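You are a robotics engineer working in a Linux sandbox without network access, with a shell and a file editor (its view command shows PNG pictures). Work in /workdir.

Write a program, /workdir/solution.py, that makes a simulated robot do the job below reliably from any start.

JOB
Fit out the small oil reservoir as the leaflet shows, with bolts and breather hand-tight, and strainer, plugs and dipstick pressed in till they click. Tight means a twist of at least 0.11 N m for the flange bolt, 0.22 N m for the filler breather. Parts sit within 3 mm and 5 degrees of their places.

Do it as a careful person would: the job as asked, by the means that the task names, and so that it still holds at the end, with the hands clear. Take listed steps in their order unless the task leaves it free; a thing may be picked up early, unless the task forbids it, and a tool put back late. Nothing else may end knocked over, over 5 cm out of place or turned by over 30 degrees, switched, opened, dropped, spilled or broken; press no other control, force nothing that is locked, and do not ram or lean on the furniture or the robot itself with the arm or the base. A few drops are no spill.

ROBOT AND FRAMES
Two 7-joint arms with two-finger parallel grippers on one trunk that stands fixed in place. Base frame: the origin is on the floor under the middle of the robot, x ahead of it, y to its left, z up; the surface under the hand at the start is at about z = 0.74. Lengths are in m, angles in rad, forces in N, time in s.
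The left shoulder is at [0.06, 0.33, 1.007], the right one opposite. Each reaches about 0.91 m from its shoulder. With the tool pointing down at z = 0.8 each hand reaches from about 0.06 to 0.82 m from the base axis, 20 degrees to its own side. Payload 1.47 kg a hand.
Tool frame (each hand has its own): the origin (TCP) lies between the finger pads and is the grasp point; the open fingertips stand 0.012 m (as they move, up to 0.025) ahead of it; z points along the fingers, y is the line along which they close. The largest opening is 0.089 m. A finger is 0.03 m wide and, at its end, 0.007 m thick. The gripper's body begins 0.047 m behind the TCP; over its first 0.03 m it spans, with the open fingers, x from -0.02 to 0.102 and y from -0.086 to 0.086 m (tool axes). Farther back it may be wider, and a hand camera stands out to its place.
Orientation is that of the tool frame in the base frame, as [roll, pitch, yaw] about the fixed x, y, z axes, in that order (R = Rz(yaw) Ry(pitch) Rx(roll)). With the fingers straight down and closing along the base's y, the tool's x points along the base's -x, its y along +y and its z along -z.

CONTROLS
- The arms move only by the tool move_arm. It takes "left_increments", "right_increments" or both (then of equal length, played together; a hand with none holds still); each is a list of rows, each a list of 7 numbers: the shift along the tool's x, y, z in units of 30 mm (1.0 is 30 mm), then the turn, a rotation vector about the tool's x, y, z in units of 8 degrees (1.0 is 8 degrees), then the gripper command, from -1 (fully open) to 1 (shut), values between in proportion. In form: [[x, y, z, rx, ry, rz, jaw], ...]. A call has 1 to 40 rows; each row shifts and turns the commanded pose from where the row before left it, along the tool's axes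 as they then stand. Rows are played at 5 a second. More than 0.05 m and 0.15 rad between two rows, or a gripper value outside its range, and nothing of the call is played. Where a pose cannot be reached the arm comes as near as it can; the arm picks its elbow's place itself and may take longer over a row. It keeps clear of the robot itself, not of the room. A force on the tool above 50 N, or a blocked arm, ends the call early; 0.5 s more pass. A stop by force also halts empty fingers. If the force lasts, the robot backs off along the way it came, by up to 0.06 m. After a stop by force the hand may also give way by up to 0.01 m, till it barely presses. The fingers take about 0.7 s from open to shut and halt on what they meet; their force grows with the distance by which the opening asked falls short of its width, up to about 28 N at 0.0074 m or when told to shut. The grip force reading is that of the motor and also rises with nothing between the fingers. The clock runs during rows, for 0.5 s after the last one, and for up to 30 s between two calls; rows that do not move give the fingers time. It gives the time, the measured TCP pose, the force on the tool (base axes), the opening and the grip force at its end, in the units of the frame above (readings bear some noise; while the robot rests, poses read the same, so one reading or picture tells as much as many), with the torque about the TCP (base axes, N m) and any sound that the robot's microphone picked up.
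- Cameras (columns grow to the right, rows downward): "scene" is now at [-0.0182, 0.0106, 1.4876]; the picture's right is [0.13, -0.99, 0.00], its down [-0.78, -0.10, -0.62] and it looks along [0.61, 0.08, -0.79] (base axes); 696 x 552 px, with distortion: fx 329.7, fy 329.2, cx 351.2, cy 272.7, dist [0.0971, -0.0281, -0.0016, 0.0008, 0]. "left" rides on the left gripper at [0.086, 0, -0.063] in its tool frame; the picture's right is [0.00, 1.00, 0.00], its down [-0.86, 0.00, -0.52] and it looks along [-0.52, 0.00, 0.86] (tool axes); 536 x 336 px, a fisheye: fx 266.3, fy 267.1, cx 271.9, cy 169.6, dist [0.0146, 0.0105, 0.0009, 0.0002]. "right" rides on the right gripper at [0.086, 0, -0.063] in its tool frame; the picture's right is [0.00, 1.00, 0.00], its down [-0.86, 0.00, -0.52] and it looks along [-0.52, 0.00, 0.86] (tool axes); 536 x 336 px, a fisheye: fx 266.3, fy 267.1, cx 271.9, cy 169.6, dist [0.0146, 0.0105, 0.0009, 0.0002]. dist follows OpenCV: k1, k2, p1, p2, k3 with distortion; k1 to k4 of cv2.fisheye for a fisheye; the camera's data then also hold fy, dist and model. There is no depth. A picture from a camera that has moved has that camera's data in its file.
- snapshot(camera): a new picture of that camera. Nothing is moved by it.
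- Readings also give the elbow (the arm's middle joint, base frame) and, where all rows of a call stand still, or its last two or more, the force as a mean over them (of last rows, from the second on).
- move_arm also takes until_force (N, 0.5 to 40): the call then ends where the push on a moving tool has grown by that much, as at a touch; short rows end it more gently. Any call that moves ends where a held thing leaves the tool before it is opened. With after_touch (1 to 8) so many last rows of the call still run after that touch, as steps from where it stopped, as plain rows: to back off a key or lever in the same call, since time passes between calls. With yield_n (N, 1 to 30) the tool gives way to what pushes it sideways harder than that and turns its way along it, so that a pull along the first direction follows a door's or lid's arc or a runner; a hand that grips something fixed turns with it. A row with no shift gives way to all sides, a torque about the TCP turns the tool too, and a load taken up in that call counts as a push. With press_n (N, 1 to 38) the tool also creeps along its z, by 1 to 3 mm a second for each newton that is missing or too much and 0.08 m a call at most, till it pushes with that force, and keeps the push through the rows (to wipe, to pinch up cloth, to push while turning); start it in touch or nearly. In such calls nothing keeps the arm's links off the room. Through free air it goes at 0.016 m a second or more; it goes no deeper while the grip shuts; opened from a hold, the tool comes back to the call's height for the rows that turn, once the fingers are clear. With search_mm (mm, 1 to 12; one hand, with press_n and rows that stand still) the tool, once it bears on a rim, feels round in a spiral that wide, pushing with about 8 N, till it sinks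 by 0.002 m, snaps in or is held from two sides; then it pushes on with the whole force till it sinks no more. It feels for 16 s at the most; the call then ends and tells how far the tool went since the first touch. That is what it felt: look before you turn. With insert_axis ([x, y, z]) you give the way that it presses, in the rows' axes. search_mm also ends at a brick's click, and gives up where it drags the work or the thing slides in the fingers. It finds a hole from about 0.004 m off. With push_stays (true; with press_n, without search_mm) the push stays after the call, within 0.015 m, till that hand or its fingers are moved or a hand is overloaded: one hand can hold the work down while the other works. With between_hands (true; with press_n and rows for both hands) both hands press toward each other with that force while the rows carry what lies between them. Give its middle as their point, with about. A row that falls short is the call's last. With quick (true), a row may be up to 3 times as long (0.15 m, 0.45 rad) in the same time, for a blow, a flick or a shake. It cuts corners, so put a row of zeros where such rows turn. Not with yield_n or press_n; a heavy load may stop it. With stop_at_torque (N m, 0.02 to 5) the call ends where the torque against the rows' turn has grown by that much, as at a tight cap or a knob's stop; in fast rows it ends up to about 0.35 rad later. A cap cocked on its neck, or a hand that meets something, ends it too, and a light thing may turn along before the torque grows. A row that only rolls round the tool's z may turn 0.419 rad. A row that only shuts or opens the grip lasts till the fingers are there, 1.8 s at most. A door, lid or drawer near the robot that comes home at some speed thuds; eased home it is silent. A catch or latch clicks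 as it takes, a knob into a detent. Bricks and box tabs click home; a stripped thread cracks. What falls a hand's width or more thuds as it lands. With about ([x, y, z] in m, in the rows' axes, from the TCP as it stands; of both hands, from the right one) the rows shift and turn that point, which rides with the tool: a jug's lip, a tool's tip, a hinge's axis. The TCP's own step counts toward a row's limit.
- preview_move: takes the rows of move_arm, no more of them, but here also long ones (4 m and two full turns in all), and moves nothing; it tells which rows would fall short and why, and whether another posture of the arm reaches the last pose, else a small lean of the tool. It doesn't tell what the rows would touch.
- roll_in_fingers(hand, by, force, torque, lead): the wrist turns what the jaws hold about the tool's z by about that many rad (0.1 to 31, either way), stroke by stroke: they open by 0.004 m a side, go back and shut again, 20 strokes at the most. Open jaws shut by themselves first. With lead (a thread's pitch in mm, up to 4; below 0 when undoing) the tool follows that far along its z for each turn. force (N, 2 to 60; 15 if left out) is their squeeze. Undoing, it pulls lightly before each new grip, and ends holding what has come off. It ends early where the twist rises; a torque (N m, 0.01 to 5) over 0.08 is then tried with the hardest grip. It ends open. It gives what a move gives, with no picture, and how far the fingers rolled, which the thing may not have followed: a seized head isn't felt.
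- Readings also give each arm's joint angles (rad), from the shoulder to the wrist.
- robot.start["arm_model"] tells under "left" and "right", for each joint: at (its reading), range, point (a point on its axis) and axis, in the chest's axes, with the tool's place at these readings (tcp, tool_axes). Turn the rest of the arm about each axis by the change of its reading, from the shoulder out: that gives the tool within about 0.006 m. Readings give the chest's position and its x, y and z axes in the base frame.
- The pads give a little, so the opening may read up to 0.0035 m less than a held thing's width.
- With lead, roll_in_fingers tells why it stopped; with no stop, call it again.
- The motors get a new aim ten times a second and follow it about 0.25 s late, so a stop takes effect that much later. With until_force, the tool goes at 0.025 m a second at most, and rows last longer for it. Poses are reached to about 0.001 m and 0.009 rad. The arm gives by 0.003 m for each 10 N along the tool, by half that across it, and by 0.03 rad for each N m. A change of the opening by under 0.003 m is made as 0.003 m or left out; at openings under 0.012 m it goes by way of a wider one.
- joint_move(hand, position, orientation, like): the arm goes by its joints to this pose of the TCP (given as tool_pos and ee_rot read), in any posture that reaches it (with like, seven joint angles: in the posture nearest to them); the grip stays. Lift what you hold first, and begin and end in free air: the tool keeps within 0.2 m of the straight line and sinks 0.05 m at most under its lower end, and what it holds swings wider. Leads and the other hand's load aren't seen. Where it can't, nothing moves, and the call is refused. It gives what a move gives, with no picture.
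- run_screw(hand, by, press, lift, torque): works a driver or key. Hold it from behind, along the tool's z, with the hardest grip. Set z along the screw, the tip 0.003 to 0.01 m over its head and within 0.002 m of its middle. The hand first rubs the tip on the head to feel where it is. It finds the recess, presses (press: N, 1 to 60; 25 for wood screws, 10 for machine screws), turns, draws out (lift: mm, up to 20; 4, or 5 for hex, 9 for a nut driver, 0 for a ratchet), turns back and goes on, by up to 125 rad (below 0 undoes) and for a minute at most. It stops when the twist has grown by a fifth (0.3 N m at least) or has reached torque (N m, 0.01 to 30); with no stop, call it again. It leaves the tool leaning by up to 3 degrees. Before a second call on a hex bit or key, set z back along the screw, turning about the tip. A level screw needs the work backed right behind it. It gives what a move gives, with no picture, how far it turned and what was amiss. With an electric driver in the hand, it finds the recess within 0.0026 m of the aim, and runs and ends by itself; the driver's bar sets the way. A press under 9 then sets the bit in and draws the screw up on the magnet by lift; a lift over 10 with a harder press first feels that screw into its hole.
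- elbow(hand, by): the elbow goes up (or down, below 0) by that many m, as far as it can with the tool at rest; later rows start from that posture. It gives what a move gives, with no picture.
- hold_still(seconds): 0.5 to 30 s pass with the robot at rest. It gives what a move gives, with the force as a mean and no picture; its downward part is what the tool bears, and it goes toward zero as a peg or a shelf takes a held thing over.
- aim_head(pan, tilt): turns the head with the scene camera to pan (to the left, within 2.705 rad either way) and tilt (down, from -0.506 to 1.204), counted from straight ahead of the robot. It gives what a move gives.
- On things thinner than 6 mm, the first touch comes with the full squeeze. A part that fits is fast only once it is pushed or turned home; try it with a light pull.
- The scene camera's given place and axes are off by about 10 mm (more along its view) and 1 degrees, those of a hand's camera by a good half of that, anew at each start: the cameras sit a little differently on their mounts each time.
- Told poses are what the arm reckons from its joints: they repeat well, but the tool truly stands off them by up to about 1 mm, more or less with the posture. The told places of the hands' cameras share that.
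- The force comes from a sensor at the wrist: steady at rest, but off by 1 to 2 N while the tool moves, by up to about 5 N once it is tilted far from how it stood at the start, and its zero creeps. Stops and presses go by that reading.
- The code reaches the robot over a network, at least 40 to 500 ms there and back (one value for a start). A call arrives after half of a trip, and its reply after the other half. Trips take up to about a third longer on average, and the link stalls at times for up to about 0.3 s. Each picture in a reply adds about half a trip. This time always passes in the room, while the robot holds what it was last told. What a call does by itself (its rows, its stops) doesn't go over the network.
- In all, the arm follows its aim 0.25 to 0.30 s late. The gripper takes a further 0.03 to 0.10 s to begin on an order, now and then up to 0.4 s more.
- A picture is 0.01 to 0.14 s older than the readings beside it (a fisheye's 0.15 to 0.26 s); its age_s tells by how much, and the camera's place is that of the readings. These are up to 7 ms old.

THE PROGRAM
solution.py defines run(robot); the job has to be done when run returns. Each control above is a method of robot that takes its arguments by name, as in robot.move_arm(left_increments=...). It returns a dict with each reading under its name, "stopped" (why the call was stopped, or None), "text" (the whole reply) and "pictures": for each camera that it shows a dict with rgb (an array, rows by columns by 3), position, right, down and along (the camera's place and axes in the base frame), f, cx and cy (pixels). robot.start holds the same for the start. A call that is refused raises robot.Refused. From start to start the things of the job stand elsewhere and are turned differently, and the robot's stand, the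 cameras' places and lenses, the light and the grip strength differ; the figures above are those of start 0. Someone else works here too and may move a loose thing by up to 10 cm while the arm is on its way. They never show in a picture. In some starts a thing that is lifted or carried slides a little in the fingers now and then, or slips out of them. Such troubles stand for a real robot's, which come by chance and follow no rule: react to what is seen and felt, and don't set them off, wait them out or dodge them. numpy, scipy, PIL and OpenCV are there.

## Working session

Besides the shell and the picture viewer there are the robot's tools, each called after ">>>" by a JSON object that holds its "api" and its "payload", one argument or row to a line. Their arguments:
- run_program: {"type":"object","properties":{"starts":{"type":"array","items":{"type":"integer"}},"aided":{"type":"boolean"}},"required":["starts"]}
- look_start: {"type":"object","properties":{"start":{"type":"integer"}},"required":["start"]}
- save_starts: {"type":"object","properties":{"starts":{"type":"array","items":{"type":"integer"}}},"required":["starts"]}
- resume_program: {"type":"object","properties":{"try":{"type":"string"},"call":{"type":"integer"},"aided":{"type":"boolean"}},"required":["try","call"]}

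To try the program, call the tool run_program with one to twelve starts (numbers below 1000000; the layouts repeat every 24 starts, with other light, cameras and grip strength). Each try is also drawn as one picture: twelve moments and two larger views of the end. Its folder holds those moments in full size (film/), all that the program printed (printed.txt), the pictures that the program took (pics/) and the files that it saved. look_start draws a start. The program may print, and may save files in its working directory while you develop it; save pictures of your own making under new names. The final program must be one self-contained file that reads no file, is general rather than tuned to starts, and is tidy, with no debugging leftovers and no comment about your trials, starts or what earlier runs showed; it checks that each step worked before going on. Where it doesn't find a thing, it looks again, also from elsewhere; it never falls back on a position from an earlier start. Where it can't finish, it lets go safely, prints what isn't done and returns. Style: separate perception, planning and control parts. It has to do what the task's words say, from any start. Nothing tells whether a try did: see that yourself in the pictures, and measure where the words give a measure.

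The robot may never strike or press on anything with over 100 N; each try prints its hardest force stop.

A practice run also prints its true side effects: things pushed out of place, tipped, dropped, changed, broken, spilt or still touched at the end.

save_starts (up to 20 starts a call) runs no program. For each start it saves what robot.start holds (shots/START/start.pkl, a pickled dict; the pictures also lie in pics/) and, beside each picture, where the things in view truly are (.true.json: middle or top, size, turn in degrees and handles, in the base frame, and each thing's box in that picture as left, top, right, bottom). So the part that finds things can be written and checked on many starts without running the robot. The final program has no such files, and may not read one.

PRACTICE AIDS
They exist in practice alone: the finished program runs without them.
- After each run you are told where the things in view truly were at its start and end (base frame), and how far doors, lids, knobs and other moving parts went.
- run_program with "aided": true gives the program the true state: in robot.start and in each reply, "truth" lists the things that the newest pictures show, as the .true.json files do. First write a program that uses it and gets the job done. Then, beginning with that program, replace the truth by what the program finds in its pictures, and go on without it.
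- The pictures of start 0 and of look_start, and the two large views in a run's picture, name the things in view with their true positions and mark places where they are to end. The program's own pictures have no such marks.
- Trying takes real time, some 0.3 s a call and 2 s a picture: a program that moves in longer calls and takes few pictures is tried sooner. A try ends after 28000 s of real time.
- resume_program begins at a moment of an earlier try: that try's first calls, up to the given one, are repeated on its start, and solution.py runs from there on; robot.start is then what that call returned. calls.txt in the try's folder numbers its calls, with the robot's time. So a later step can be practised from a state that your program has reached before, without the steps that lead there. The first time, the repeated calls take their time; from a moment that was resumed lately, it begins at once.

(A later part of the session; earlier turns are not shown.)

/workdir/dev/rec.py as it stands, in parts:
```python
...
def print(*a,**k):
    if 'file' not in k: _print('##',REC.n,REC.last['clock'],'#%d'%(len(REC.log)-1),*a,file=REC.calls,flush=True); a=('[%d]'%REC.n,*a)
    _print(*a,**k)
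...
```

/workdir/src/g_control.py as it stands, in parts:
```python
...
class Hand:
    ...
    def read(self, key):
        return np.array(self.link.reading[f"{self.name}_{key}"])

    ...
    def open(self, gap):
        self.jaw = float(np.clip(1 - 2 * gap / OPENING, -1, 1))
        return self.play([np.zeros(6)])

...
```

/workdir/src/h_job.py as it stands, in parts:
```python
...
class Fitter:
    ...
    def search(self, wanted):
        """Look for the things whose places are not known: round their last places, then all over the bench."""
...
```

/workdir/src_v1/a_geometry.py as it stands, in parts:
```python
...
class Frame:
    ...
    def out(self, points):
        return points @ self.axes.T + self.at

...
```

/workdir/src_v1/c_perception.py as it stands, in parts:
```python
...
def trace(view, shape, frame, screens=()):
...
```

>>> {"api": "run_program", "payload": {
  "starts": [120,121,122,123,124,125,126,127,128,129,130,131],
  "aided": true
}}

```text
start 120: the program ran to its end; ended at 1158 s after 555 calls; force stops 0; side effects: none; picture: runs/021_start120/film.png
truly, at the start (base frame, m): cork gasket middle [0.675, 0.404, 0.755], turned -58.0 degrees; cover plate middle [0.47, 0.355, 0.753], turned 141.0 degrees; filler screen middle [0.448, -0.094, 0.758], turned -160.0 degrees; suction strainer middle [0.484, 0.527, 0.761], turned -1.0 degrees; flange bolt middle [0.413, -0.245, 0.752], turned -174.0 degrees; flange bolt middle [0.691, -0.233, 0.752], turned 130.0 degrees; flange bolt middle [0.452, 0.065, 0.752], turned 52.0 degrees; filler breather middle [0.757, -0.223, 0.763], turned -28.0 degrees; red port plug middle [0.407, -0.179, 0.752], turned 13.0 degrees; blue port plug middle [0.471, -0.366, 0.752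], turned 43.0 degrees; dipstick middle [0.634, -0.132, 0.808], turned -61.0 degrees; dipstick stand middle [0.634, -0.132, 0.79], turned -61.0 degrees; bolt holder middle [0.514, -0.257, 0.751], turned -87.0 degrees
truly, at the end (base frame, m): cork gasket middle [0.62, 0.09, 0.877], turned -90.0 degrees; cover plate middle [0.62, 0.089, 0.892], turned 90.0 degrees; filler screen middle [0.448, -0.094, 0.758], turned -160.0 degrees; flange bolt middle [0.413, -0.245, 0.752], turned -174.0 degrees; flange bolt middle [0.569, 0.043, 0.882], turned 158.0 degrees; flange bolt middle [0.671, 0.137, 0.882], turned 111.0 degrees; flange bolt middle [0.786, -0.014, 0.752], turned 175.0 degrees; filler breather middle [0.757, -0.223, 0.763], turned -28.0 degrees; red port plug middle [0.407, -0.179, 0.752], turned 13.0 degrees; blue port plug middle [0.471, -0.366, 0.752], turned 43.0 degrees; dipstick middle [0.634, -0.132, 0.808], turned -61.0 degrees
[302] Trying again: no way to take the bolt was found.
[313] Trying again: no way to take the bolt was found.
[325] Trying again: no way to take the bolt was found.
[337] Trying again: no way to take the bolt was found.
[349] Trying again: no way to take the bolt was found.
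[361] Trying again: no way to take the bolt was found.
[372] Trying again: no way to take the bolt was found.
[384] Trying again: no way to take the bolt was found.
[396] Trying again: no way to take the bolt was found.
[407] Trying again: no way to take the bolt was found.
[419] Trying again: no way to take the bolt was found.
[430] Trying again: no way to take the bolt was found.
[442] Trying again: no way to take the bolt was found.
[454] Trying again: no way to take the bolt was found.
[466] Trying again: no way to take the bolt was found.
[478] Trying again: no way to take the bolt was found.
[490] Trying again: no way to take the bolt was found.
[502] Trying again: no way to take the bolt was found.
[514] Trying again: no way to take the bolt was found.
[526] Trying again: no way to take the bolt was found.
[538] Trying again: no way to take the bolt was found.
[550] Trying again: no way to take the bolt was found.
[555] Giving up: too many tries have failed.
[555] Not fitted: bolt, bolt, screen, breather, blue plug, red plug, dipstick.
[555] cpu 158 pictures 90

start 121: the program ran to its end; ended at 1394 s after 640 calls; force stops 0; side effects: none; picture: runs/021_start121/film.png
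truly, at the start (base frame, m): cork gasket middle [0.611, 0.245, 0.755], turned -112.0 degrees; cover plate middle [0.433, 0.232, 0.753], turned -97.0 degrees; filler screen middle [0.547, -0.493, 0.758], turned 139.0 degrees; suction strainer middle [0.433, 0.37, 0.761], turned 159.0 degrees; flange bolt middle [0.409, 0.116, 0.752], turned 59.0 degrees; flange bolt middle [0.622, -0.308, 0.755], turned -112.0 degrees; flange bolt middle [0.432, -0.169, 0.752], turned -130.0 degrees; filler breather middle [0.426, -0.522, 0.763], turned 159.0 degrees; red port plug middle [0.435, -0.117, 0.752], turned -99.0 degrees; blue port plug middle [0.621, -0.213, 0.752], turned -96.0 degrees; dipstick middle [0.661, -0.306, 0.808], turned -101.0 degrees; bolt holder middle [0.528, -0.354, 0.751], turned -106.0 degrees; dipstick stand middle [0.661, -0.306, 0.79], turned -101.0 degrees
truly, at the end (base frame, m): cork gasket middle [0.57, -0.06, 0.877], turned 90.0 degrees; cover plate middle [0.57, -0.06, 0.892], turned -90.0 degrees; filler screen middle [0.547, -0.493, 0.758], turned 139.0 degrees; flange bolt middle [0.519, -0.013, 0.882], turned 8.0 degrees; flange bolt middle [0.692, -0.126, 0.752], turned 64.0 degrees; flange bolt middle [0.621, -0.013, 0.882], turned -60.0 degrees; flange bolt middle [0.621, -0.107, 0.882], turned 73.0 degrees; filler breather middle [0.426, -0.522, 0.763], turned 159.0 degrees; red port plug middle [0.435, -0.117, 0.752], turned -99.0 degrees; blue port plug middle [0.621, -0.213, 0.752], turned -96.0 degrees; dipstick middle [0.661, -0.306, 0.808], turned -101.0 degrees
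[182] Trying again: no way to take the bolt was found.
[334] Trying again: no way to take the bolt was found.
[345] Trying again: no way to take the bolt was found.
[357] Trying again: no way to take the bolt was found.
[368] Trying again: no way to take the bolt was found.
[380] Trying again: no way to take the bolt was found.
[391] Trying again: no way to take the bolt was found.
[403] Trying again: no way to take the bolt was found.
[414] Trying again: no way to take the bolt was found.
[426] Trying again: no way to take the bolt was found.
[437] Trying again: no way to take the bolt was found.
[449] Trying again: no way to take the bolt was found.
[499] Trying again: the fingers did not shut on the bolt as they should.
[551] Trying again: no way to take the bolt was found.
[563] Trying again: no way to take the bolt was found.
[575] Trying again: no way to take the bolt was found.
[587] Trying again: no way to take the bolt was found.
[599] Trying again: no way to take the bolt was found.
[611] Trying again: no way to take the bolt was found.
[623] Trying again: no way to take the bolt was found.
[635] Trying again: no way to take the bolt was found.
[640] Giving up: too many tries have failed.
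[640] Not fitted: bolt, screen, breather, blue plug, red plug, dipstick.
[640] cpu 146 pictures 95

start 122: the program ran to its end; ended at 1320 s after 613 calls; force stops 0; side effects: none; picture: runs/021_start122/film.png
truly, at the start (base frame, m): cork gasket middle [0.528, 0.241, 0.755], turned -91.0 degrees; cover plate middle [0.36, 0.259, 0.753], turned -179.0 degrees; filler screen middle [0.639, -0.129, 0.758], turned -71.0 degrees; suction strainer middle [0.454, 0.46, 0.761], turned 131.0 degrees; flange bolt middle [0.457, -0.404, 0.752], turned -48.0 degrees; flange bolt middle [0.257, -0.332, 0.752], turned -23.0 degrees; flange bolt middle [0.341, -0.445, 0.752], turned -93.0 degrees; flange bolt middle [0.33, -0.034, 0.752], turned 80.0 degrees; filler breather middle [0.3, 0.021, 0.763], turned -172.0 degrees; blue port plug middle [0.464, -0.487, 0.752], turned -169.0 degrees; dipstick middle [0.476, -0.173, 0.808], turned -91.0 degrees; dipstick stand middle [0.476, -0.173, 0.79], turned -91.0 degrees; gasket rest middle [0.528, 0.241, 0.747], turned -91.0 degrees; bolt holder middle [0.35, -0.305, 0.751], turned -90.0 degrees; leaflet middle [0.756, 0.315, 0.873], turned -82.0 degrees
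truly, at the end (base frame, m): cork gasket middle [0.47, -0.01, 0.877], turned -90.0 degrees; cover plate middle [0.47, -0.01, 0.892], turned 90.0 degrees; filler screen middle [0.639, -0.129, 0.758], turned -71.0 degrees; suction strainer middle [0.47, -0.01, 0.832], turned 44.0 degrees; flange bolt middle [0.419, 0.037, 0.882], turned -29.0 degrees; flange bolt middle [0.419, -0.057, 0.882], turned 15.0 degrees; flange bolt middle [0.273, -0.486, 0.751], turned -15.0 degrees; flange bolt middle [0.521, -0.057, 0.882], turned -34.0 degrees; filler breather middle [0.3, 0.021, 0.763], turned -172.0 degrees; red port plug middle [0.614, -0.064, 0.752], turned -77.0 degrees; blue port plug middle [0.464, -0.487, 0.752], turned -169.0 degrees; dipstick middle [0.476, -0.173, 0.808], turned -91.0 degrees; bolt holder middle [0.35, -0.305, 0.751], turned -90.0 degrees
[178] Trying again: the fingers did not shut on the bolt as they should.
[399] Trying again: no way to take the bolt was found.
[410] Trying again: no way to take the bolt was found.
[421] Trying again: no way to take the bolt was found.
[432] Trying again: no way to take the bolt was found.
[443] Trying again: no way to take the bolt was found.
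[454] Trying again: no way to take the bolt was found.
[465] Trying again: no way to take the bolt was found.
[476] Trying again: no way to take the bolt was found.
[487] Trying again: no way to take the bolt was found.
[498] Trying again: no way to take the bolt was found.
[509] Trying again: no way to take the bolt was found.
[520] Trying again: no way to take the bolt was found.
[531] Trying again: no way to take the bolt was found.
[542] Trying again: no way to take the bolt was found.
[553] Trying again: no way to take the bolt was found.
[564] Trying again: no way to take the bolt was found.
[575] Trying again: no way to take the bolt was found.
[586] Trying again: no way to take the bolt was found.
[597] Trying again: no way to take the bolt was found.
[608] Trying again: no way to take the bolt was found.
[613] Giving up: too many tries have failed.
[613] Not fitted: bolt, screen, breather, blue plug, red plug, dipstick.
[613] cpu 190 pictures 98

start 123: the program ran to its end; ended at 1308 s after 606 calls; force stops 0; side effects: none; picture: runs/021_start123/film.png
truly, at the start (base frame, m): cork gasket middle [0.732, 0.246, 0.755], turned -86.0 degrees; cover plate middle [0.709, 0.422, 0.753], turned -79.0 degrees; filler screen middle [0.742, -0.233, 0.758], turned 154.0 degrees; suction strainer middle [0.529, 0.322, 0.761], turned -76.0 degrees; flange bolt middle [0.736, -0.291, 0.752], turned -14.0 degrees; flange bolt middle [0.423, -0.188, 0.752], turned -12.0 degrees; flange bolt middle [0.579, -0.454, 0.752], turned 46.0 degrees; flange bolt middle [0.666, -0.477, 0.752], turned -139.0 degrees; filler breather middle [0.881, -0.195, 0.763], turned 91.0 degrees; red port plug middle [0.495, -0.416, 0.752], turned -165.0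 degrees; blue port plug middle [0.687, -0.4, 0.752], turned 7.0 degrees; dipstick middle [0.637, -0.174, 0.808], turned -112.0 degrees; gasket rest middle [0.732, 0.246, 0.747], turned -86.0 degrees
truly, at the end (base frame, m): cork gasket middle [0.62, -0.01, 0.877], turned -90.0 degrees; cover plate middle [0.62, -0.01, 0.892], turned -90.0 degrees; flange bolt middle [0.671, -0.057, 0.882], turned -31.0 degrees; flange bolt middle [0.569, -0.057, 0.882], turned -38.0 degrees; flange bolt middle [0.569, 0.037, 0.882], turned 97.0 degrees; flange bolt middle [0.671, 0.037, 0.882], turned -92.0 degrees; filler breather middle [0.62, -0.01, 0.916], turned 145.0 degrees; red port plug middle [0.576, -0.114, 0.886], turned -46.0 degrees; blue port plug middle [0.664, -0.114, 0.886], turned 23.0 degrees; dipstick middle [0.62, 0.094, 0.854], turned -157.0 degrees
[606] All parts are fitted.
[606] cpu 128 pictures 88

start 124: the program ran to its end; ended at 1318 s after 620 calls; force stops 0; side effects: none; picture: runs/021_start124/film.png
truly, at the start (base frame, m): cork gasket middle [0.668, 0.261, 0.755], turned -66.0 degrees; cover plate middle [0.458, 0.385, 0.753], turned 90.0 degrees; filler screen middle [0.464, -0.115, 0.758], turned -98.0 degrees; suction strainer middle [0.69, 0.423, 0.761], turned 167.0 degrees; flange bolt middle [0.441, -0.432, 0.752], turned 0.0 degrees; flange bolt middle [0.485, -0.027, 0.752], turned -112.0 degrees; flange bolt middle [0.486, -0.184, 0.752], turned -132.0 degrees; filler breather middle [0.825, -0.27, 0.763], turned -166.0 degrees; red port plug middle [0.5, -0.451, 0.752], turned 118.0 degrees; blue port plug middle [0.613, -0.169, 0.752], turned 119.0 degrees; dipstick middle [0.618, -0.275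, 0.808], turned -125.0 degrees; bolt holder middle [0.5, -0.305, 0.751], turned -90.0 degrees; dipstick stand middle [0.618, -0.275, 0.79], turned -125.0 degrees
truly, at the end (base frame, m): cork gasket middle [0.619, -0.01, 0.877], turned 90.0 degrees; cover plate middle [0.62, -0.01, 0.892], turned 90.0 degrees; filler screen middle [0.62, -0.01, 0.895], turned 21.0 degrees; suction strainer middle [0.62, -0.01, 0.832], turned 30.0 degrees; flange bolt middle [0.671, -0.057, 0.882], turned -34.0 degrees; flange bolt middle [0.569, -0.057, 0.882], turned 26.0 degrees; flange bolt middle [0.671, 0.037, 0.882], turned 130.0 degrees; flange bolt middle [0.569, 0.037, 0.882], turned 144.0 degrees; filler breather middle [0.62, -0.01, 0.916], turned -124.0 degrees; red port plug middle [0.576, -0.114, 0.886], turned 163.0 degrees; blue port plug middle [0.664, -0.114, 0.886], turned 164.0 degrees; dipstick middle [0.62, 0.094, 0.854], turned -95.0 degrees
[620] All parts are fitted.
[620] cpu 115 pictures 84

start 125: the program ran to its end; ended at 1276 s after 565 calls; force stops 0; side effects: none; picture: runs/021_start125/film.png
truly, at the start (base frame, m): cork gasket middle [0.667, 0.169, 0.755], turned -100.0 degrees; cover plate middle [0.484, 0.204, 0.753], turned 20.0 degrees; filler screen middle [0.597, -0.512, 0.758], turned 113.0 degrees; suction strainer middle [0.671, 0.363, 0.761], turned -59.0 degrees; flange bolt middle [0.765, -0.222, 0.752], turned -63.0 degrees; flange bolt middle [0.44, -0.483, 0.752], turned -109.0 degrees; flange bolt middle [0.586, -0.225, 0.752], turned -67.0 degrees; flange bolt middle [0.434, -0.109, 0.752], turned 125.0 degrees; filler breather middle [0.615, -0.383, 0.763], turned -22.0 degrees;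 red port plug middle [0.515, -0.512, 0.752], turned -150.0 degrees; blue port plug middle [0.407, -0.217, 0.752], turned -170.0 degrees; dipstick middle [0.611, -0.29, 0.808], turned -103.0 degrees; gasket rest middle [0.667, 0.169, 0.747], turned -100.0 degrees; bolt holder middle [0.5, -0.355, 0.751], turned -90.0 degrees; dipstick stand middle [0.611, -0.29, 0.79], turned -103.0 degrees
truly, at the end (base frame, m): cork gasket middle [0.619, -0.06, 0.877], turned 90.0 degrees; cover plate middle [0.62, -0.06, 0.892], turned 90.0 degrees; filler screen middle [0.597, -0.512, 0.758], turned 113.0 degrees; flange bolt middle [0.569, -0.107, 0.882], turned 35.0 degrees; flange bolt middle [0.671, -0.107, 0.882], turned -38.0 degrees; flange bolt middle [0.586, -0.225, 0.752], turned -67.0 degrees; flange bolt middle [0.417, -0.167, 0.751], turned -37.0 degrees; filler breather middle [0.615, -0.383, 0.763], turned -22.0 degrees; red port plug middle [0.515, -0.512, 0.752], turned -150.0 degrees; blue port plug middle [0.407, -0.217, 0.752], turned -170.0 degrees; dipstick middle [0.611, -0.29, 0.808], turned -103.0 degrees
[177] Trying again: no way to take the bolt was found.
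[196] Trying again: something has moved round the bolt.
[333] Trying again: no way to take the bolt was found.
[345] Trying again: the bolt is not where it was.
[364] Trying again: no way to take the bolt was found.
[376] Trying again: no way to take the bolt was found.
[387] Trying again: no way to take the bolt was found.
[399] Trying again: no way to take the bolt was found.
[410] Trying again: no way to take the bolt was found.
[422] Trying again: no way to take the bolt was found.
[433] Trying again: no way to take the bolt was found.
[445] Trying again: no way to take the bolt was found.
[456] Trying again: no way to take the bolt was found.
[468] Trying again: no way to take the bolt was found.
[479] Trying again: no way to take the bolt was found.
[491] Trying again: no way to take the bolt was found.
[502] Trying again: no way to take the bolt was found.
[514] Trying again: no way to take the bolt was found.
[525] Trying again: no way to take the bolt was found.
[537] Trying again: no way to take the bolt was found.
[548] Trying again: no way to take the bolt was found.
[560] Trying again: no way to take the bolt was found.
[565] Giving up: too many tries have failed.
[565] Not fitted: bolt, bolt, screen, breather, blue plug, red plug, dipstick.
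[565] cpu 162 pictures 94

start 126: the program ran to its end; ended at 1489 s after 612 calls; force stops 0; side effects: none; picture: runs/021_start126/film.png
truly, at the start (base frame, m): cork gasket middle [0.636, 0.481, 0.755], turned -72.0 degrees; cover plate middle [0.399, 0.293, 0.753], turned 12.0 degrees; filler screen middle [0.795, -0.046, 0.758], turned 130.0 degrees; suction strainer middle [0.402, 0.442, 0.761], turned -52.0 degrees; flange bolt middle [0.394, 0.095, 0.752], turned -101.0 degrees; flange bolt middle [0.512, -0.301, 0.752], turned -160.0 degrees; flange bolt middle [0.448, 0.11, 0.752], turned 84.0 degrees; flange bolt middle [0.42, 0.177, 0.752], turned -169.0 degrees; filler breather middle [0.8, 0.071, 0.763], turned -168.0 degrees; blue port plug middle [0.524, -0.042, 0.752], turned -160.0 degrees; dipstick middle [0.6, -0.004, 0.808], turned -64.0 degrees; bolt holder middle [0.45, -0.105, 0.751], turned -90.0 degrees; dipstick stand middle [0.6, -0.004, 0.79], turned -64.0 degrees; gasket rest middle [0.636, 0.481, 0.747], turned -72.0 degrees
truly, at the end (base frame, m): cork gasket middle [0.57, 0.19, 0.877], turned -90.0 degrees; cover plate middle [0.57, 0.19, 0.892], turned -90.0 degrees; filler screen middle [0.795, -0.046, 0.758], turned 130.0 degrees; flange bolt middle [0.621, 0.143, 0.882], turned -17.0 degrees; flange bolt middle [0.491, -0.299, 0.751], turned -52.0 degrees; flange bolt middle [0.519, 0.237, 0.882], turned -51.0 degrees; flange bolt middle [0.621, 0.237, 0.882], turned -77.0 degrees; filler breather middle [0.8, 0.071, 0.763], turned -168.0 degrees; red port plug middle [0.706, 0.129, 0.752], turned 53.0 degrees; blue port plug middle [0.524, -0.042, 0.752], turned -160.0 degrees; dipstick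 middle [0.6, -0.004, 0.808], turned -64.0 degrees
[379] Trying again: the bolt has slipped out of the fingers.
[398] Trying again: no way to take the bolt was found.
[409] Trying again: no way to take the bolt was found.
[420] Trying again: no way to take the bolt was found.
[431] Trying again: no way to take the bolt was found.
[442] Trying again: no way to take the bolt was found.
[453] Trying again: no way to take the bolt was found.
[464] Trying again: no way to take the bolt was found.
[475] Trying again: no way to take the bolt was found.
[486] Trying again: no way to take the bolt was found.
[497] Trying again: no way to take the bolt was found.
[508] Trying again: no way to take the bolt was found.
[519] Trying again: no way to take the bolt was found.
[530] Trying again: no way to take the bolt was found.
[541] Trying again: no way to take the bolt was found.
[552] Trying again: no way to take the bolt was found.
[563] Trying again: no way to take the bolt was found.
[574] Trying again: no way to take the bolt was found.
[585] Trying again: no way to take the bolt was found.
[596] Trying again: no way to take the bolt was found.
[607] Trying again: no way to take the bolt was found.
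[612] Giving up: too many tries have failed.
[612] Not fitted: bolt, screen, breather, blue plug, red plug, dipstick.
[612] cpu 185 pictures 99

start 127: the program ran to its end; ended at 1462 s after 614 calls; force stops 0; side effects: none; picture: runs/021_start127/film.png
truly, at the start (base frame, m): cork gasket middle [0.678, 0.306, 0.755], turned -73.0 degrees; cover plate middle [0.475, 0.411, 0.753], turned -90.0 degrees; filler screen middle [0.759, -0.43, 0.758], turned -108.0 degrees; suction strainer middle [0.531, 0.57, 0.761], turned 26.0 degrees; flange bolt middle [0.447, 0.105, 0.752], turned -57.0 degrees; flange bolt middle [0.475, -0.001, 0.752], turned 49.0 degrees; flange bolt middle [0.452, -0.379, 0.752], turned 39.0 degrees; flange bolt middle [0.458, -0.105, 0.752], turned 167.0 degrees; filler breather middle [0.545, -0.436, 0.763], turned -169.0 degrees; red port plug middle [0.434, -0.281, 0.752], turned -167.0 degrees; blue port plug middle [0.385, -0.306, 0.752], turned -128.0 degrees; dipstick middle [0.607, -0.133, 0.808], turned -115.0 degrees; bolt holder middle [0.5, -0.255, 0.751], turned -90.0 degrees; dipstick stand middle [0.607, -0.133, 0.79], turned -115.0 degrees
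truly, at the end (base frame, m): cork gasket middle [0.619, 0.04, 0.877], turned 90.0 degrees; cover plate middle [0.62, 0.04, 0.892], turned -90.0 degrees; filler screen middle [0.759, -0.43, 0.758], turned -108.0 degrees; flange bolt middle [0.47, 0.039, 0.751], turned -57.0 degrees; flange bolt middle [0.569, 0.087, 0.882], turned -7.0 degrees; flange bolt middle [0.569, -0.007, 0.882], turned 38.0 degrees; flange bolt middle [0.671, -0.007, 0.882], turned -151.0 degrees; filler breather middle [0.545, -0.436, 0.763], turned -169.0 degrees; red port plug middle [0.434, -0.281, 0.752], turned -167.0 degrees; blue port plug middle [0.385, -0.306, 0.752], turned -128.0 degrees; dipstick middle [0.607, -0.133, 0.808], turned -115.0 degrees
[175] Trying again: something has moved round the bolt.
[387] Trying again: no way to take the bolt was found.
[399] Trying again: no way to take the bolt was found.
[411] Trying again: no way to take the bolt was found.
[423] Trying again: no way to take the bolt was found.
[435] Trying again: no way to take the bolt was found.
[447] Trying again: no way to take the bolt was found.
[458] Trying again: no way to take the bolt was found.
[470] Trying again: no way to take the bolt was found.
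[481] Trying again: no way to take the bolt was found.
[493] Trying again: no way to take the bolt was found.
[505] Trying again: no way to take the bolt was found.
[517] Trying again: no way to take the bolt was found.
[529] Trying again: no way to take the bolt was found.
[541] Trying again: no way to take the bolt was found.
[552] Trying again: no way to take the bolt was found.
[564] Trying again: no way to take the bolt was found.
[575] Trying again: no way to take the bolt was found.
[586] Trying again: no way to take the bolt was found.
[598] Trying again: no way to take the bolt was found.
[609] Trying again: no way to take the bolt was found.
[614] Giving up: too many tries have failed.
[614] Not fitted: bolt, screen, breather, blue plug, red plug, dipstick.
[614] cpu 196 pictures 98

start 128: the program ran to its end; ended at 2003 s after 890 calls; force stops 0; side effects: none; picture: runs/021_start128/film.png
truly, at the start (base frame, m): cork gasket middle [0.664, 0.239, 0.755], turned -91.0 degrees; cover plate middle [0.395, 0.083, 0.753], turned 1.0 degrees; filler screen middle [0.725, -0.174, 0.758], turned -12.0 degrees; suction strainer middle [0.441, 0.261, 0.761], turned -166.0 degrees; flange bolt middle [0.368, -0.054, 0.752], turned -26.0 degrees; flange bolt middle [0.372, -0.297, 0.752], turned 45.0 degrees; flange bolt middle [0.535, -0.321, 0.752], turned -67.0 degrees; flange bolt middle [0.378, -0.139, 0.752], turned -116.0 degrees; filler breather middle [0.7, -0.382, 0.763], turned -30.0 degrees; red port plug middle [0.451, -0.106, 0.752], turned -144.0 degrees; blue port plug middle [0.649, -0.184, 0.752], turned 164.0 degrees; dipstick middle [0.563, -0.171, 0.808], turned -86.0 degrees; bolt holder middle [0.45, -0.305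, 0.751], turned -90.0 degrees; dipstick stand middle [0.563, -0.171, 0.79], turned -86.0 degrees
truly, at the end (base frame, m): cork gasket middle [0.664, 0.239, 0.755], turned -91.0 degrees; cover plate middle [0.395, 0.083, 0.753], turned 1.0 degrees; filler screen middle [0.725, -0.174, 0.758], turned -12.0 degrees; suction strainer middle [0.441, 0.261, 0.761], turned -166.0 degrees; flange bolt middle [0.368, -0.054, 0.752], turned -26.0 degrees; flange bolt middle [0.372, -0.297, 0.752], turned 45.0 degrees; flange bolt middle [0.535, -0.321, 0.752], turned -67.0 degrees; flange bolt middle [0.378, -0.139, 0.752], turned -116.0 degrees; filler breather middle [0.7, -0.382, 0.763], turned -30.0 degrees; red port plug middle [0.451, -0.106, 0.752], turned -144.0 degrees; blue port plug middle [0.649, -0.184, 0.752], turned 164.0 degrees; dipstick middle [0.563, -0.171, 0.808], turned -86.0 degrees; gasket rest middle [0.664, 0.239, 0.747], turned -91.0 degrees; leaflet middle [0.87, 0.343, 0.873], turned -94.0 degrees
[140] Trying again: the strainer is not where it was.
[252] Trying again: no strainer is in sight.
[363] Trying again: no strainer is in sight.
[474] Trying again: no strainer is in sight.
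[585] Trying again: no strainer is in sight.
[693] Trying again: no strainer is in sight.
[805] Trying again: no strainer is in sight.
[890] CUT OFF
[890] cpu 370 pictures 217

start 129: the program ran to its end; ended at 2001 s after 969 calls; force stops 0; side effects: none; picture: runs/021_start129/film.png
truly, at the start (base frame, m): cork gasket middle [0.605, 0.442, 0.755], turned -104.0 degrees; cover plate middle [0.378, 0.358, 0.753], turned -47.0 degrees; filler screen middle [0.368, 0.081, 0.758], turned 124.0 degrees; suction strainer middle [0.462, 0.6, 0.761], turned -112.0 degrees; flange bolt middle [0.31, -0.149, 0.752], turned 71.0 degrees; flange bolt middle [0.318, -0.247, 0.752], turned 146.0 degrees; flange bolt middle [0.401, -0.295, 0.752], turned -123.0 degrees; filler breather middle [0.665, -0.139, 0.763], turned -160.0 degrees; red port plug middle [0.626, -0.015, 0.752], turned -53.0 degrees; blue port plug middle [0.3, -0.026, 0.752], turned -42.0 degrees; dipstick middle [0.509, -0.078, 0.808], turned -96.0 degrees; dipstick stand middle [0.509, -0.078, 0.79], turned -96.0 degrees; bolt holder middle [0.4, -0.155, 0.751], turned -90.0 degrees
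truly, at the end (base frame, m): cork gasket middle [0.52, 0.14, 0.877], turned 90.0 degrees; cover plate middle [0.52, 0.14, 0.892], turned -90.0 degrees; filler screen middle [0.368, 0.081, 0.758], turned 124.0 degrees; suction strainer middle [0.52, 0.14, 0.832], turned 45.0 degrees; flange bolt middle [0.626, 0.147, 0.752], turned 3.0 degrees; flange bolt middle [0.31, -0.149, 0.752], turned 71.0 degrees; flange bolt middle [0.318, -0.247, 0.752], turned 146.0 degrees; flange bolt middle [0.401, -0.295, 0.752], turned -123.0 degrees; filler breather middle [0.665, -0.139, 0.763], turned -160.0 degrees; red port plug middle [0.626, -0.015, 0.752], turned -53.0 degrees; blue port plug middle [0.3, -0.026, 0.752], turned -42.0 degrees; dipstick middle [0.509, -0.078, 0.808], turned -96.0 degrees; dipstick stand middle [0.509, -0.078, 0.79], turned -96.0 degrees; bolt holder middle [0.4, -0.155, 0.751], turned -90.0 degrees; gasket rest middle [0.605, 0.442, 0.747], turned -104.0 degrees
[172] Trying again: the left arm did not get there: it fell short.
[282] Trying again: no cover is in sight.
[389] Trying again: no cover is in sight.
[496] Trying again: no cover is in sight.
[603] Trying again: no cover is in sight.
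[707] Trying again: no cover is in sight.
[811] Trying again: no cover is in sight.
[919] Trying again: no cover is in sight.
[969] CUT OFF
[969] cpu 154 pictures 234

start 130: the program ran to its end; ended at 2001 s after 1038 calls; force stops 0; side effects: none; picture: runs/021_start130/film.png
truly, at the start (base frame, m): cork gasket middle [0.635, 0.279, 0.755], turned -73.0 degrees; cover plate middle [0.449, 0.307, 0.753], turned 1.0 degrees; filler screen middle [0.774, -0.14, 0.758], turned 65.0 degrees; suction strainer middle [0.6, 0.491, 0.761], turned -119.0 degrees; flange bolt middle [0.404, -0.287, 0.752], turned -92.0 degrees; flange bolt middle [0.444, -0.014, 0.752], turned -161.0 degrees; flange bolt middle [0.582, -0.375, 0.752], turned 173.0 degrees; flange bolt middle [0.54, -0.413, 0.752], turned -112.0 degrees; filler breather middle [0.757, -0.313, 0.763], turned -99.0 degrees; red port plug middle [0.472, -0.121, 0.752], turned -151.0 degrees; blue port plug middle [0.39, -0.031, 0.752], turned -55.0 degrees; dipstick middle [0.62, -0.161, 0.808], turned -67.0 degrees; gasket rest middle [0.635, 0.279, 0.747], turned -73.0 degrees; bolt holder middle [0.5, -0.255, 0.751], turned -90.0 degrees; dipstick stand middle [0.62, -0.161, 0.79], turned -67.0 degrees
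truly, at the end (base frame, m): cork gasket middle [0.62, 0.04, 0.877], turned 90.0 degrees; cover plate middle [0.62, 0.04, 0.892], turned -90.0 degrees; filler screen middle [0.774, -0.14, 0.758], turned 65.0 degrees; flange bolt middle [0.569, 0.087, 0.882], turned -80.0 degrees; flange bolt middle [0.671, 0.087, 0.882], turned -15.0 degrees; flange bolt middle [0.671, -0.007, 0.887], turned -154.0 degrees; flange bolt middle [0.569, -0.007, 0.882], turned -94.0 degrees; filler breather middle [0.757, -0.313, 0.763], turned -99.0 degrees; red port plug middle [0.472, -0.121, 0.752], turned -151.0 degrees; blue port plug middle [0.39, -0.031, 0.752], turned -55.0 degrees; dipstick middle [0.62, -0.161, 0.808], turned -67.0 degrees; bolt holder middle [0.5, -0.255, 0.751], turned -90.0 degrees; dipstick stand middle [0.62, -0.161, 0.79], turned -67.0 degrees
truly, parts that move: brown mailer left inner wall turns from 90 (shut) to 0 (open) degrees: 0 at the start, 0 to 0 on the way, 0 at the end; brown mailer left wall top turns from 90 (shut) to 0 (open) degrees: 0 at the start, 0 to 0 on the way, 0 at the end; brown mailer left back ear turns from 90 (shut) to 0 (open) degrees: 0 at the start, 0 to 0 on the way, 0 at the end; brown mailer left outer wall turns from 90 (shut) to 0 (open) degrees: -0 at the start, -0 to -0 on the way, -0 at the end
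[374] Trying again: the bolt has slipped out of the fingers.
[425] Trying again: the bolt is not where it was.
[477] Trying again: the bolt is not where it was.
[528] Trying again: the bolt is not where it was.
[579] Trying again: the bolt is not where it was.
[632] Trying again: the bolt is not where it was.
[683] Trying again: the bolt is not where it was.
[734] Trying again: the bolt is not where it was.
[819] Trying again: the bolt is not where it was.
[870] Trying again: the bolt is not where it was.
[922] Trying again: the bolt is not where it was.
[973] Trying again: the bolt is not where it was.
[1025] Trying again: no way to take the bolt was found.
[1036] Trying again: the bolt is not where it was.
[1038] CUT OFF
[1038] cpu 196 pictures 223

start 131: the program ran to its end; ended at 1477 s after 710 calls; force stops 0; side effects: none; picture: runs/021_start131/film.png
truly, at the start (base frame, m): cork gasket middle [0.769, 0.24, 0.755], turned -96.0 degrees; cover plate middle [0.543, 0.28, 0.753], turned 72.0 degrees; filler screen middle [0.65, -0.412, 0.758], turned 117.0 degrees; suction strainer middle [0.775, 0.409, 0.761], turned 119.0 degrees; flange bolt middle [0.458, -0.378, 0.752], turned 109.0 degrees; flange bolt middle [0.477, -0.311, 0.752], turned -50.0 degrees; flange bolt middle [0.627, -0.177, 0.752], turned -112.0 degrees; flange bolt middle [0.484, -0.176, 0.752], turned 148.0 degrees; filler breather middle [0.863, -0.2, 0.763], turned 66.0 degrees; red port plug middle [0.652, -0.354, 0.752], turned -140.0 degrees; blue port plug middle [0.76, -0.332, 0.752], turned 129.0 degrees; dipstick middle [0.69, -0.233, 0.808], turned -98.0 degrees
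truly, at the end (base frame, m): cork gasket middle [0.67, -0.01, 0.877], turned -90.0 degrees; cover plate middle [0.67, -0.01, 0.892], turned 90.0 degrees; flange bolt middle [0.721, -0.057, 0.882], turned -156.0 degrees; flange bolt middle [0.619, 0.037, 0.882], turned -24.0 degrees; flange bolt middle [0.721, 0.037, 0.882], turned -24.0 degrees; flange bolt middle [0.619, -0.057, 0.882], turned -145.0 degrees; filler breather middle [0.67, -0.01, 0.916], turned 83.0 degrees; red port plug middle [0.626, -0.114, 0.886], turned 98.0 degrees; blue port plug middle [0.714, -0.114, 0.886], turned 143.0 degrees; dipstick middle [0.67, 0.094, 0.854], turned -83.0 degrees
[710] All parts are fitted.
[710] cpu 147 pictures 90
```

```bash
cd /workdir; for s in 120 121 122 125 126 127; do echo "=== $s"; grep '^##' runs/021_start$s/trace.txt | grep -v ' stroke \| seat \| put \| touch ' | cut -d' ' -f2,4- | sed -n '8,200p' | awk '{k=$3 $4 $5 $6; if(k!=p || $3!="Trying") print; p=k}' | cut -c1-170 | grep -v 'strainer\|gasket\|cover\|gripped\|strokes' | head -20; done
```

```text
=== 120
175 #35 plan bolt left 0.0 0.469 False True 0.301 err [0.1, -0.2, 0.5] tilt 0/0
190 #38 in hand bolt [0.17, 0.12, 0.02] [-0.0, 0.1, 2.4] 0.913 0.384 err [0.8, -0.1, 1.7] tilt 0/1
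245 #41 plan bolt right 0.0 0.457 False True 0.303 err [-0.6, 0.7, 0.4] tilt 0/0
257 #44 in hand bolt [1.5, -0.5, 0.0] [-0.0, 1.4, 2.1] 0.951 0.465 err [1.4, 1.5, 1.1] tilt 1/0
302 #47 Trying again: no way to take the bolt was found.
555 #89 Giving up: too many tries have failed.
555 #89 Not fitted: bolt, bolt, screen, breather, blue plug, red plug, dipstick.
555 #89 cpu 158 pictures 90
=== 121
182 #35 Trying again: no way to take the bolt was found.
193 #37 plan bolt right 0.0 0.459 False True 0.302 err [-0.7, -0.8, -0.2] tilt 0/0
210 #40 in hand bolt [0.12, -0.27, 0.02] [0.0, -0.45, 0.41] 0.949 0.453 err [-0.9, -0.1, -0.4] tilt 1/1
266 #43 plan bolt right -5.0 1.459 False True 0.391 err [0.1, -0.5, 0.1] tilt 0/0
282 #46 in hand bolt [-1.2, 0.3, 0.0] [0.06, -0.17, 0.67] 0.646 0.457 err [0.4, 0.6, 1.1] tilt 1/0
334 #49 Trying again: no way to take the bolt was found.
460 #71 plan bolt right -5.0 2.589 True True 0.755 err [0.3, -0.7, 1.4] tilt 180/146
477 #74 in hand bolt [5.7, 0.1, 0.0] [0.08, -0.26, 0.89] 0.415 0.423 err [-1.4, -1.1, -4.1] tilt 95/61
479 #75 offered [0.3, -0.16, -0.27] 0.258 err [-1.1, -1.2, -4.4] tilt 94/61
490 #76 in hand bolt [0.56, 0.03, -0.01] [0.0, 0.0, 1.7] 0.79 0.286 err [3.0, -4.3, 0.8] tilt 0/34
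499 #77 Trying again: the fingers did not shut on the bolt as they should.
551 #80 Trying again: no way to take the bolt was found.
640 #94 Giving up: too many tries have failed.
640 #94 Not fitted: bolt, screen, breather, blue plug, red plug, dipstick.
640 #94 cpu 146 pictures 95
=== 122
172 #35 plan bolt right 0.0 0.628 False True 0.004 err [-0.5, 1.0, -0.5] tilt 0/0
178 #36 Trying again: the fingers did not shut on the bolt as they should.
197 #41 plan bolt right 0.0 0.469 False True 0.0 err [-0.4, 0.2, -0.4] tilt 0/0
211 #44 in hand bolt [0.42, -0.26, -0.02] [-0.0, 0.7, 1.1] 0.955 0.416 err [-0.8, 0.9, -0.9] tilt 1/1
266 #47 plan bolt left 0.0 0.459 False True 0.001 err [-0.3, 0.1, -0.5] tilt 0/0
283 #50 in hand bolt [2.9, 0.4, 0.0] [0.0, 1.3, 0.7] 0.957 0.426 err [0.8, -3.1, 2.0] tilt 2/1
288 #50 felt [0.4, -1.0, 5.8]
334 #53 plan bolt right -10.0 1.664 False True 0.475 err [-0.9, -0.2, -0.5] tilt 0/0
348 #56 in hand bolt [-0.34, -0.16, 0.02] [-0.2, 0.2, -1.1] 0.822 0.47 err [-0.7, -0.0, -0.0] tilt 0/0
399 #59 Trying again: no way to take the bolt was found.
613 #97 Giving up: too many tries have failed.
613 #97 Not fitted: bolt, screen, breather, blue plug, red plug, dipstick.
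613 #97 cpu 190 pictures 98
=== 125
141 #28 felt [-0.5, 0.6, 3.2]
177 #35 Trying again: no way to take the bolt was found.
189 #37 plan bolt left 0.0 0.458 False True 0.302 err [-0.9, 0.7, -0.4] tilt 0/0
196 #38 Trying again: something has moved round the bolt.
207 #40 plan bolt right 0.0 0.466 False True 0.303 err [0.2, 1.1, 0.0] tilt 0/0
219 #43 in hand bolt [1.5, 0.0, 0.0] [0.0, 1.1, -1.7] 0.941 0.476 err [1.2, 0.9, 0.2] tilt 1/1
270 #46 plan bolt right 0.0 1.039 False True 0.303 err [-0.6, 1.1, -0.5] tilt 0/0
284 #49 in hand bolt [0.76, -0.18, -0.0] [-0.02, 0.95, 0.97] 0.964 0.492 err [0.2, 1.1, 0.3] tilt 1/1
333 #52 Trying again: no way to take the bolt was found.
345 #54 Trying again: the bolt is not where it was.
364 #59 Trying again: no way to take the bolt was found.
565 #93 Giving up: too many tries have failed.
565 #93 Not fitted: bolt, bolt, screen, breather, blue plug, red plug, dipstick.
565 #93 cpu 162 pictures 94
=== 126
174 #35 plan bolt left -15.0 1.643 False True 1.806 err [-0.5, -0.1, 0.1] tilt 0/0
191 #38 in hand bolt [0.88, 0.39, 0.03] [-0.3, 0.3, -1.1] 0.604 0.43 err [0.2, 2.0, 1.7] tilt 0/1
197 #38 felt [-0.6, 1.7, 5.4]
245 #41 plan bolt left 0.0 0.962 False True 0.303 err [-1.2, 0.0, -0.0] tilt 0/0
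258 #44 in hand bolt [0.25, -0.33, 0.04] [-0.0, 0.17, 0.41] 0.867 0.48 err [0.8, -0.1, 0.2] tilt 0/0
302 #47 plan bolt left 0.0 0.488 False True 0.302 err [-0.5, 0.2, 0.1] tilt 0/0
315 #50 in hand bolt [1.1, -0.2, -0.0] [-0.0, 0.2, 1.0] 0.895 0.337 err [1.8, 0.5, 0.0] tilt 0/1
369 #53 plan bolt right 0.0 0.462 False True 0.3 err [-0.2, -0.1, -0.4] tilt 0/0
379 #55 Trying again: the bolt has slipped out of the fingers.
398 #60 Trying again: no way to take the bolt was found.
612 #98 Giving up: too many tries have failed.
612 #98 Not fitted: bolt, screen, breather, blue plug, red plug, dipstick.
612 #98 cpu 185 pictures 99
=== 127
168 #35 plan bolt right 0.0 0.461 False True 0.303 err [-0.3, 0.0, 0.1] tilt 0/0
175 #36 Trying again: something has moved round the bolt.
186 #38 plan bolt right 0.0 0.479 False True 0.301 err [-0.5, 0.5, -0.7] tilt 0/0
199 #41 in hand bolt [0.16, 0.02, 0.01] [-0.0, 1.1, -0.3] 0.956 0.467 err [0.4, 0.7, -0.5] tilt 1/1
258 #47 plan bolt right -15.0 2.047 False True 0.304 err [-0.0, -0.2, 0.1] tilt 0/0
277 #50 in hand bolt [1.8, -0.5, 0.0] [-0.3, -0.6, -1.2] 0.877 0.421 err [-1.0, 0.7, -0.6] tilt 1/3
327 #53 plan bolt right 5.0 0.778 False True 0.388 err [-1.2, 0.7, 0.0] tilt 0/0
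341 #56 in hand bolt [1.0, -0.3, 0.0] [-0.1, 1.3, 1.5] 0.917 0.476 err [-0.1, 0.6, 0.3] tilt 1/0
387 #59 Trying again: no way to take the bolt was found.
614 #97 Giving up: too many tries have failed.
614 #97 Not fitted: bolt, screen, breather, blue plug, red plug, dipstick.
614 #97 cpu 196 pictures 98
```

```bash
cd /workdir && ls -la runs/021_start120 | head; for s in 126 130; do echo == $s; n=$(grep 'slipped' runs/021_start$s/trace.txt | head -1 | cut -d' ' -f2); awk -v n=$n '$1>=n-8 && $1<=n+2' runs/021_start$s/trace.txt | grep -v '^##' | sed -e 's/ T \[[^]]*\]//; s/ q \[[^]]*\]//' | cut -c1-260; done
```

```text
total 25368
drwxr-xr-x  4 agent agent     4096 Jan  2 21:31 .
drwxr-xr-x 47 agent agent     4096 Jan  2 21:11 ..
-rw-r--r--  1 agent agent    11643 Jan  1  1970 calls.txt
drwxr-xr-x  2 agent agent     4096 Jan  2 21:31 film
-rw-r--r--  1 agent agent  1399050 Jan  1  1970 film.png
-rw-r--r--  1 agent agent 24329921 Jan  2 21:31 log.pkl
drwxr-xr-x  2 agent agent    12288 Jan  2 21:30 pics
-rw-r--r--  1 agent agent     1360 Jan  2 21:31 printed.txt
-rw-r--r--  1 agent agent   106445 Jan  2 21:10 solution.py
== 126
371 914.9 move_ r 18  [0.5117, -0.3018, 0.8311] [3.14, 0.002, 0.335] F [0.4, 0.3, 0.3] g 0.0888  
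372 snapshot right #54 
373 917.0 move_ r 1  [0.5117, -0.3018, 0.8312] [3.14, 0.002, 0.335] F [0.3, 0.3, 0.1] g 0.0373  PART bolt [0.512, -0.301, 0.752] [0.7, -0.8, 79.2] tilt 0
374 922.0 move_ r 21 {'until_force': 4} [0.5122, -0.3009, 0.7794] [3.139, 0.002, 0.326] F [0.2, -0.1, 0.2] g 0.037  PART bolt [0.512, -0.301, 0.752] [-0.2, -0.0, 27.4] tilt 0
375 923.3 move_ r 2  [0.5111, -0.3018, 0.7807] [-3.137, -0.002, 0.335] F [0.5, 0.3, 0.1] g 0.037  PART bolt [0.512, -0.301, 0.752] [1.1, -0.3, 28.7] tilt 0
376 924.6 move_ r 2  [0.5123, -0.301, 0.7806] [3.14, 0.002, 0.326] F [0.6, 0.0, 0.1] g 0.037  PART bolt [0.512, -0.301, 0.752] [-0.2, -0.1, 28.6] tilt 0
377 926.1 move_ r 1  [0.5122, -0.3008, 0.7806] [3.14, 0.002, 0.326] F [0.5, -0.1, 0.1] g 0.0168  PART bolt [0.512, -0.301, 0.752] [-0.2, 0.1, 28.6] tilt 0
378 snapshot right #55 gripped
379 928.3 move_ r 7  [0.5117, -0.3014, 0.8172] [3.14, 0.002, 0.326] F [0.4, -0.1, 0.0] g 0.0 {'stopped': 'stopped in row 6 (right hand): the held thing left the tool; the comma'} PART bolt [0.496, -0.305, 0.751] [-15.9, -1.7, 66.2] tilt 98
380 929.6 move_ r 1  [0.5119, -0.3014, 0.8175] [3.14, 0.0, 0.326] F [0.6, -0.1, -0.1] g 0.0109  PART bolt [0.491, -0.299, 0.751] [-19.0, -9.1, 66.5] tilt 102
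381 931.8 move_ r 7  [0.5112, -0.3011, 0.8672] [3.138, 0.0, 0.326] F [0.5, 0.2, 0.0] g 0.0109  PART bolt [0.491, -0.299, 0.751] [-18.5, -8.9, 116.2] tilt 102
== 130
366 799.7 move_ r 7  [0.5796, -0.3737, 0.8231] [3.14, -0.086, -0.037] F [-0.6, 0.0, -0.7] g 0.0172  PART bolt [0.581, -0.374, 0.791] [-1.4, 0.2, 32.1] tilt 1
367 800.7 move_ r 2  [0.5798, -0.3737, 0.8269] [3.14, -0.086, -0.037] F [-0.7, 0.3, -1.1] g 0.0172  PART bolt [0.581, -0.374, 0.795] [-1.5, 0.2, 31.9] tilt 1
368 804.7 move_ r 17  [0.6702, -0.0085, 0.9432] [3.135, -0.089, 0.524] F [-1.0, 0.2, -0.6] g 0.0172  PART bolt [0.672, -0.008, 0.909] [-1.2, 0.2, 34.2] tilt 1
369 805.7 move_ r 2  [0.6688, -0.0065, 0.9364] [-3.136, -0.085, 0.522] F [-0.9, -0.2, -0.6] g 0.0172  PART bolt [0.67, -0.006, 0.903] [-1.6, 0.4, 33.4] tilt 0
370 snapshot right #56 
371 806.9 move_ r 2  [0.6666, -0.0093, 0.9284] [-3.14, -0.075, 0.524] F [-0.2, 0.5, 0.5] g 0.0172  PART bolt [0.668, -0.009, 0.895] [-1.1, 0.5, 33.4] tilt 0
372 807.9 move_ r 2  [0.6665, -0.0086, 0.9284] [-3.141, -0.073, 0.522] F [-0.4, -0.7, 2.1] g 0.0172  PART bolt [0.668, -0.008, 0.895] [-0.8, 0.2, 33.4] tilt 0
373 809.2 move_ r 9 {'until_force': 3} [0.6668, -0.008, 0.9279] [-3.14, -0.075, 0.524] F [-0.1, 0.5, -0.2] g 0.0172 {'stopped': 'stopped in row 4 (right hand): the force on the tool changed by as muc'} PART bolt [0.668, -0.008, 0.894] [-1.5, 0.7, 33.9] tilt 0
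374 826.4 move_ r 3 {'press_n': 8, 'search_mm': 4} [0.6761, -0.0169, 0.9236] [-3.14, -0.063, 0.494] F [-1.3, -0.1, -0.4] g 0.0 {'stopped': 'stopped in row 3 (right hand): the held thing left the tool; the comma', 'the right tool went since the first touch': '[
375 827.4 move_ r 1  [0.6765, -0.0174, 0.925] [-3.14, -0.063, 0.496] F [-0.4, 0.2, -0.3] g 0.0109  PART bolt [0.671, -0.007, 0.887] [-2.3, -11.7, 38.0] tilt 0
376 829.4 move_ r 7  [0.6763, -0.017, 0.9745] [3.136, -0.061, 0.496] F [-0.9, -0.1, -0.7] g 0.0109  PART bolt [0.671, -0.007, 0.887] [-5.2, -11.8, 87.3] tilt 0
```

```bash
cd /workdir && cat > dev/slides.py <<'E'
import sys,re,glob,ast,numpy as np
for f in sorted(glob.glob(f'runs/{sys.argv[1]}_*/trace.txt')):
    L=open(f).read().split('\n'); out=[]
    for i,l in enumerate(L):
        if l.startswith('##') and ' gripped ' in l:
            seq=[]; j=i
            while 'PART' not in L[j]: j-=1
            for m in L[j:]:
                if m.startswith('##') and (' touch ' in m or 'Trying' in m or 'offered' in m): break
                if 'until_force' in m and len(seq)>1: break
                r=re.search(r'^(\d+) \S+ \S+ (\w).* g (\S+) .*PART ([a-z ]+) \[.*?\] (\[.*?\]) tilt (\d+)',m)
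                if r and (not seq or r[2]==seq[0][4]): seq.append((int(r[1]),np.array(ast.literal_eval(r[5])),int(r[6]),r[4],r[2]))
            d=np.array([s[1]-seq[0][1] for s in seq])
            if np.abs(d).max()>2.2: out.append('   %s from call %d %s: '%(seq[0][3],seq[0][0],seq[0][1])+' '.join('%d:%s/%d'%(s[0],np.round(x).astype(int).tolist(),s[2]) for s,x in zip(seq[1:9],d[1:])).replace(', ',','))
    print(f.split('/')[1]); print('\n'.join(out)) if out else 0
E
python3 dev/slides.py 021
```

```text
021_start120
021_start121
   strainer from call 90 [-4.5 -0.9 21.7]: 92:[1,0,0]/90 96:[0,0,0]/90 97:[2,2,0]/45 98:[2,2,-1]/45
   gasket from call 138 [  1.4 -54.   19.3]: 140:[0,1,0]/1 141:[0,1,0]/0 142:[-3,0,0]/0 143:[-3,0,0]/0 145:[-3,0,0]/1
021_start122
   bolt from call 277 [ 0.2 -1.  28.1]: 279:[0,0,0]/1 280:[0,0,0]/1 281:[1,0,2]/0 282:[0,0,3]/1 284:[0,0,2]/1 285:[0,0,2]/1
021_start123
   bolt from call 306 [-0.5  0.2 28.4]: 308:[0,0,0]/0 309:[0,1,0]/0 310:[1,0,4]/0 311:[1,1,3]/0 313:[0,1,3]/1
021_start124
   strainer from call 86 [-2.   0.3 19.9]: 88:[0,0,0]/90 92:[-2,0,2]/46 93:[-2,0,1]/45
021_start125
021_start126
   gasket from call 129 [ -0.5 -53.4  18.2]: 131:[0,0,0]/1 132:[0,0,0]/0 133:[0,0,3]/1 134:[1,1,3]/1 136:[0,1,3]/1 137:[1,1,3]/1 138:[0,0,3]/1
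   bolt from call 377 [-0.2  0.1 28.6]: 379:[-16,-2,38]/98
021_start127
021_start128
021_start129
   gasket from call 133 [-0.8 53.  19.1]: 135:[0,0,1]/0 136:[0,0,1]/0 137:[1,0,2]/1 138:[1,0,2]/1 140:[0,0,2]/1 141:[1,0,2]/2 142:[0,0,2]/2
   cover from call 161 [ 0.7  0.5 17.6]: 163:[0,-1,-1]/0 164:[0,-1,0]/0 165:[-1,-1,0]/0 166:[1,0,6]/0 168:[1,0,7]/1
021_start130
   bolt from call 364 [-1.7 -0.2 31.8]: 366:[0,0,0]/1 367:[0,0,0]/1 368:[0,0,2]/1 369:[0,1,2]/0 371:[1,1,2]/0 372:[1,0,2]/0
021_start131
   bolt from call 247 [ 1.1 -0.3 27.3]: 249:[0,1,1]/1 250:[0,0,0]/1 251:[-1,0,2]/0 252:[-1,0,2]/0 254:[-1,1,2]/1 255:[0,1,2]/1
   screen from call 517 [-0.4 -0.2 35.5]: 519:[0,1,0]/0 520:[0,1,0]/0 521:[0,0,2]/1 522:[0,0,2]/1 524:[0,0,2]/1
```

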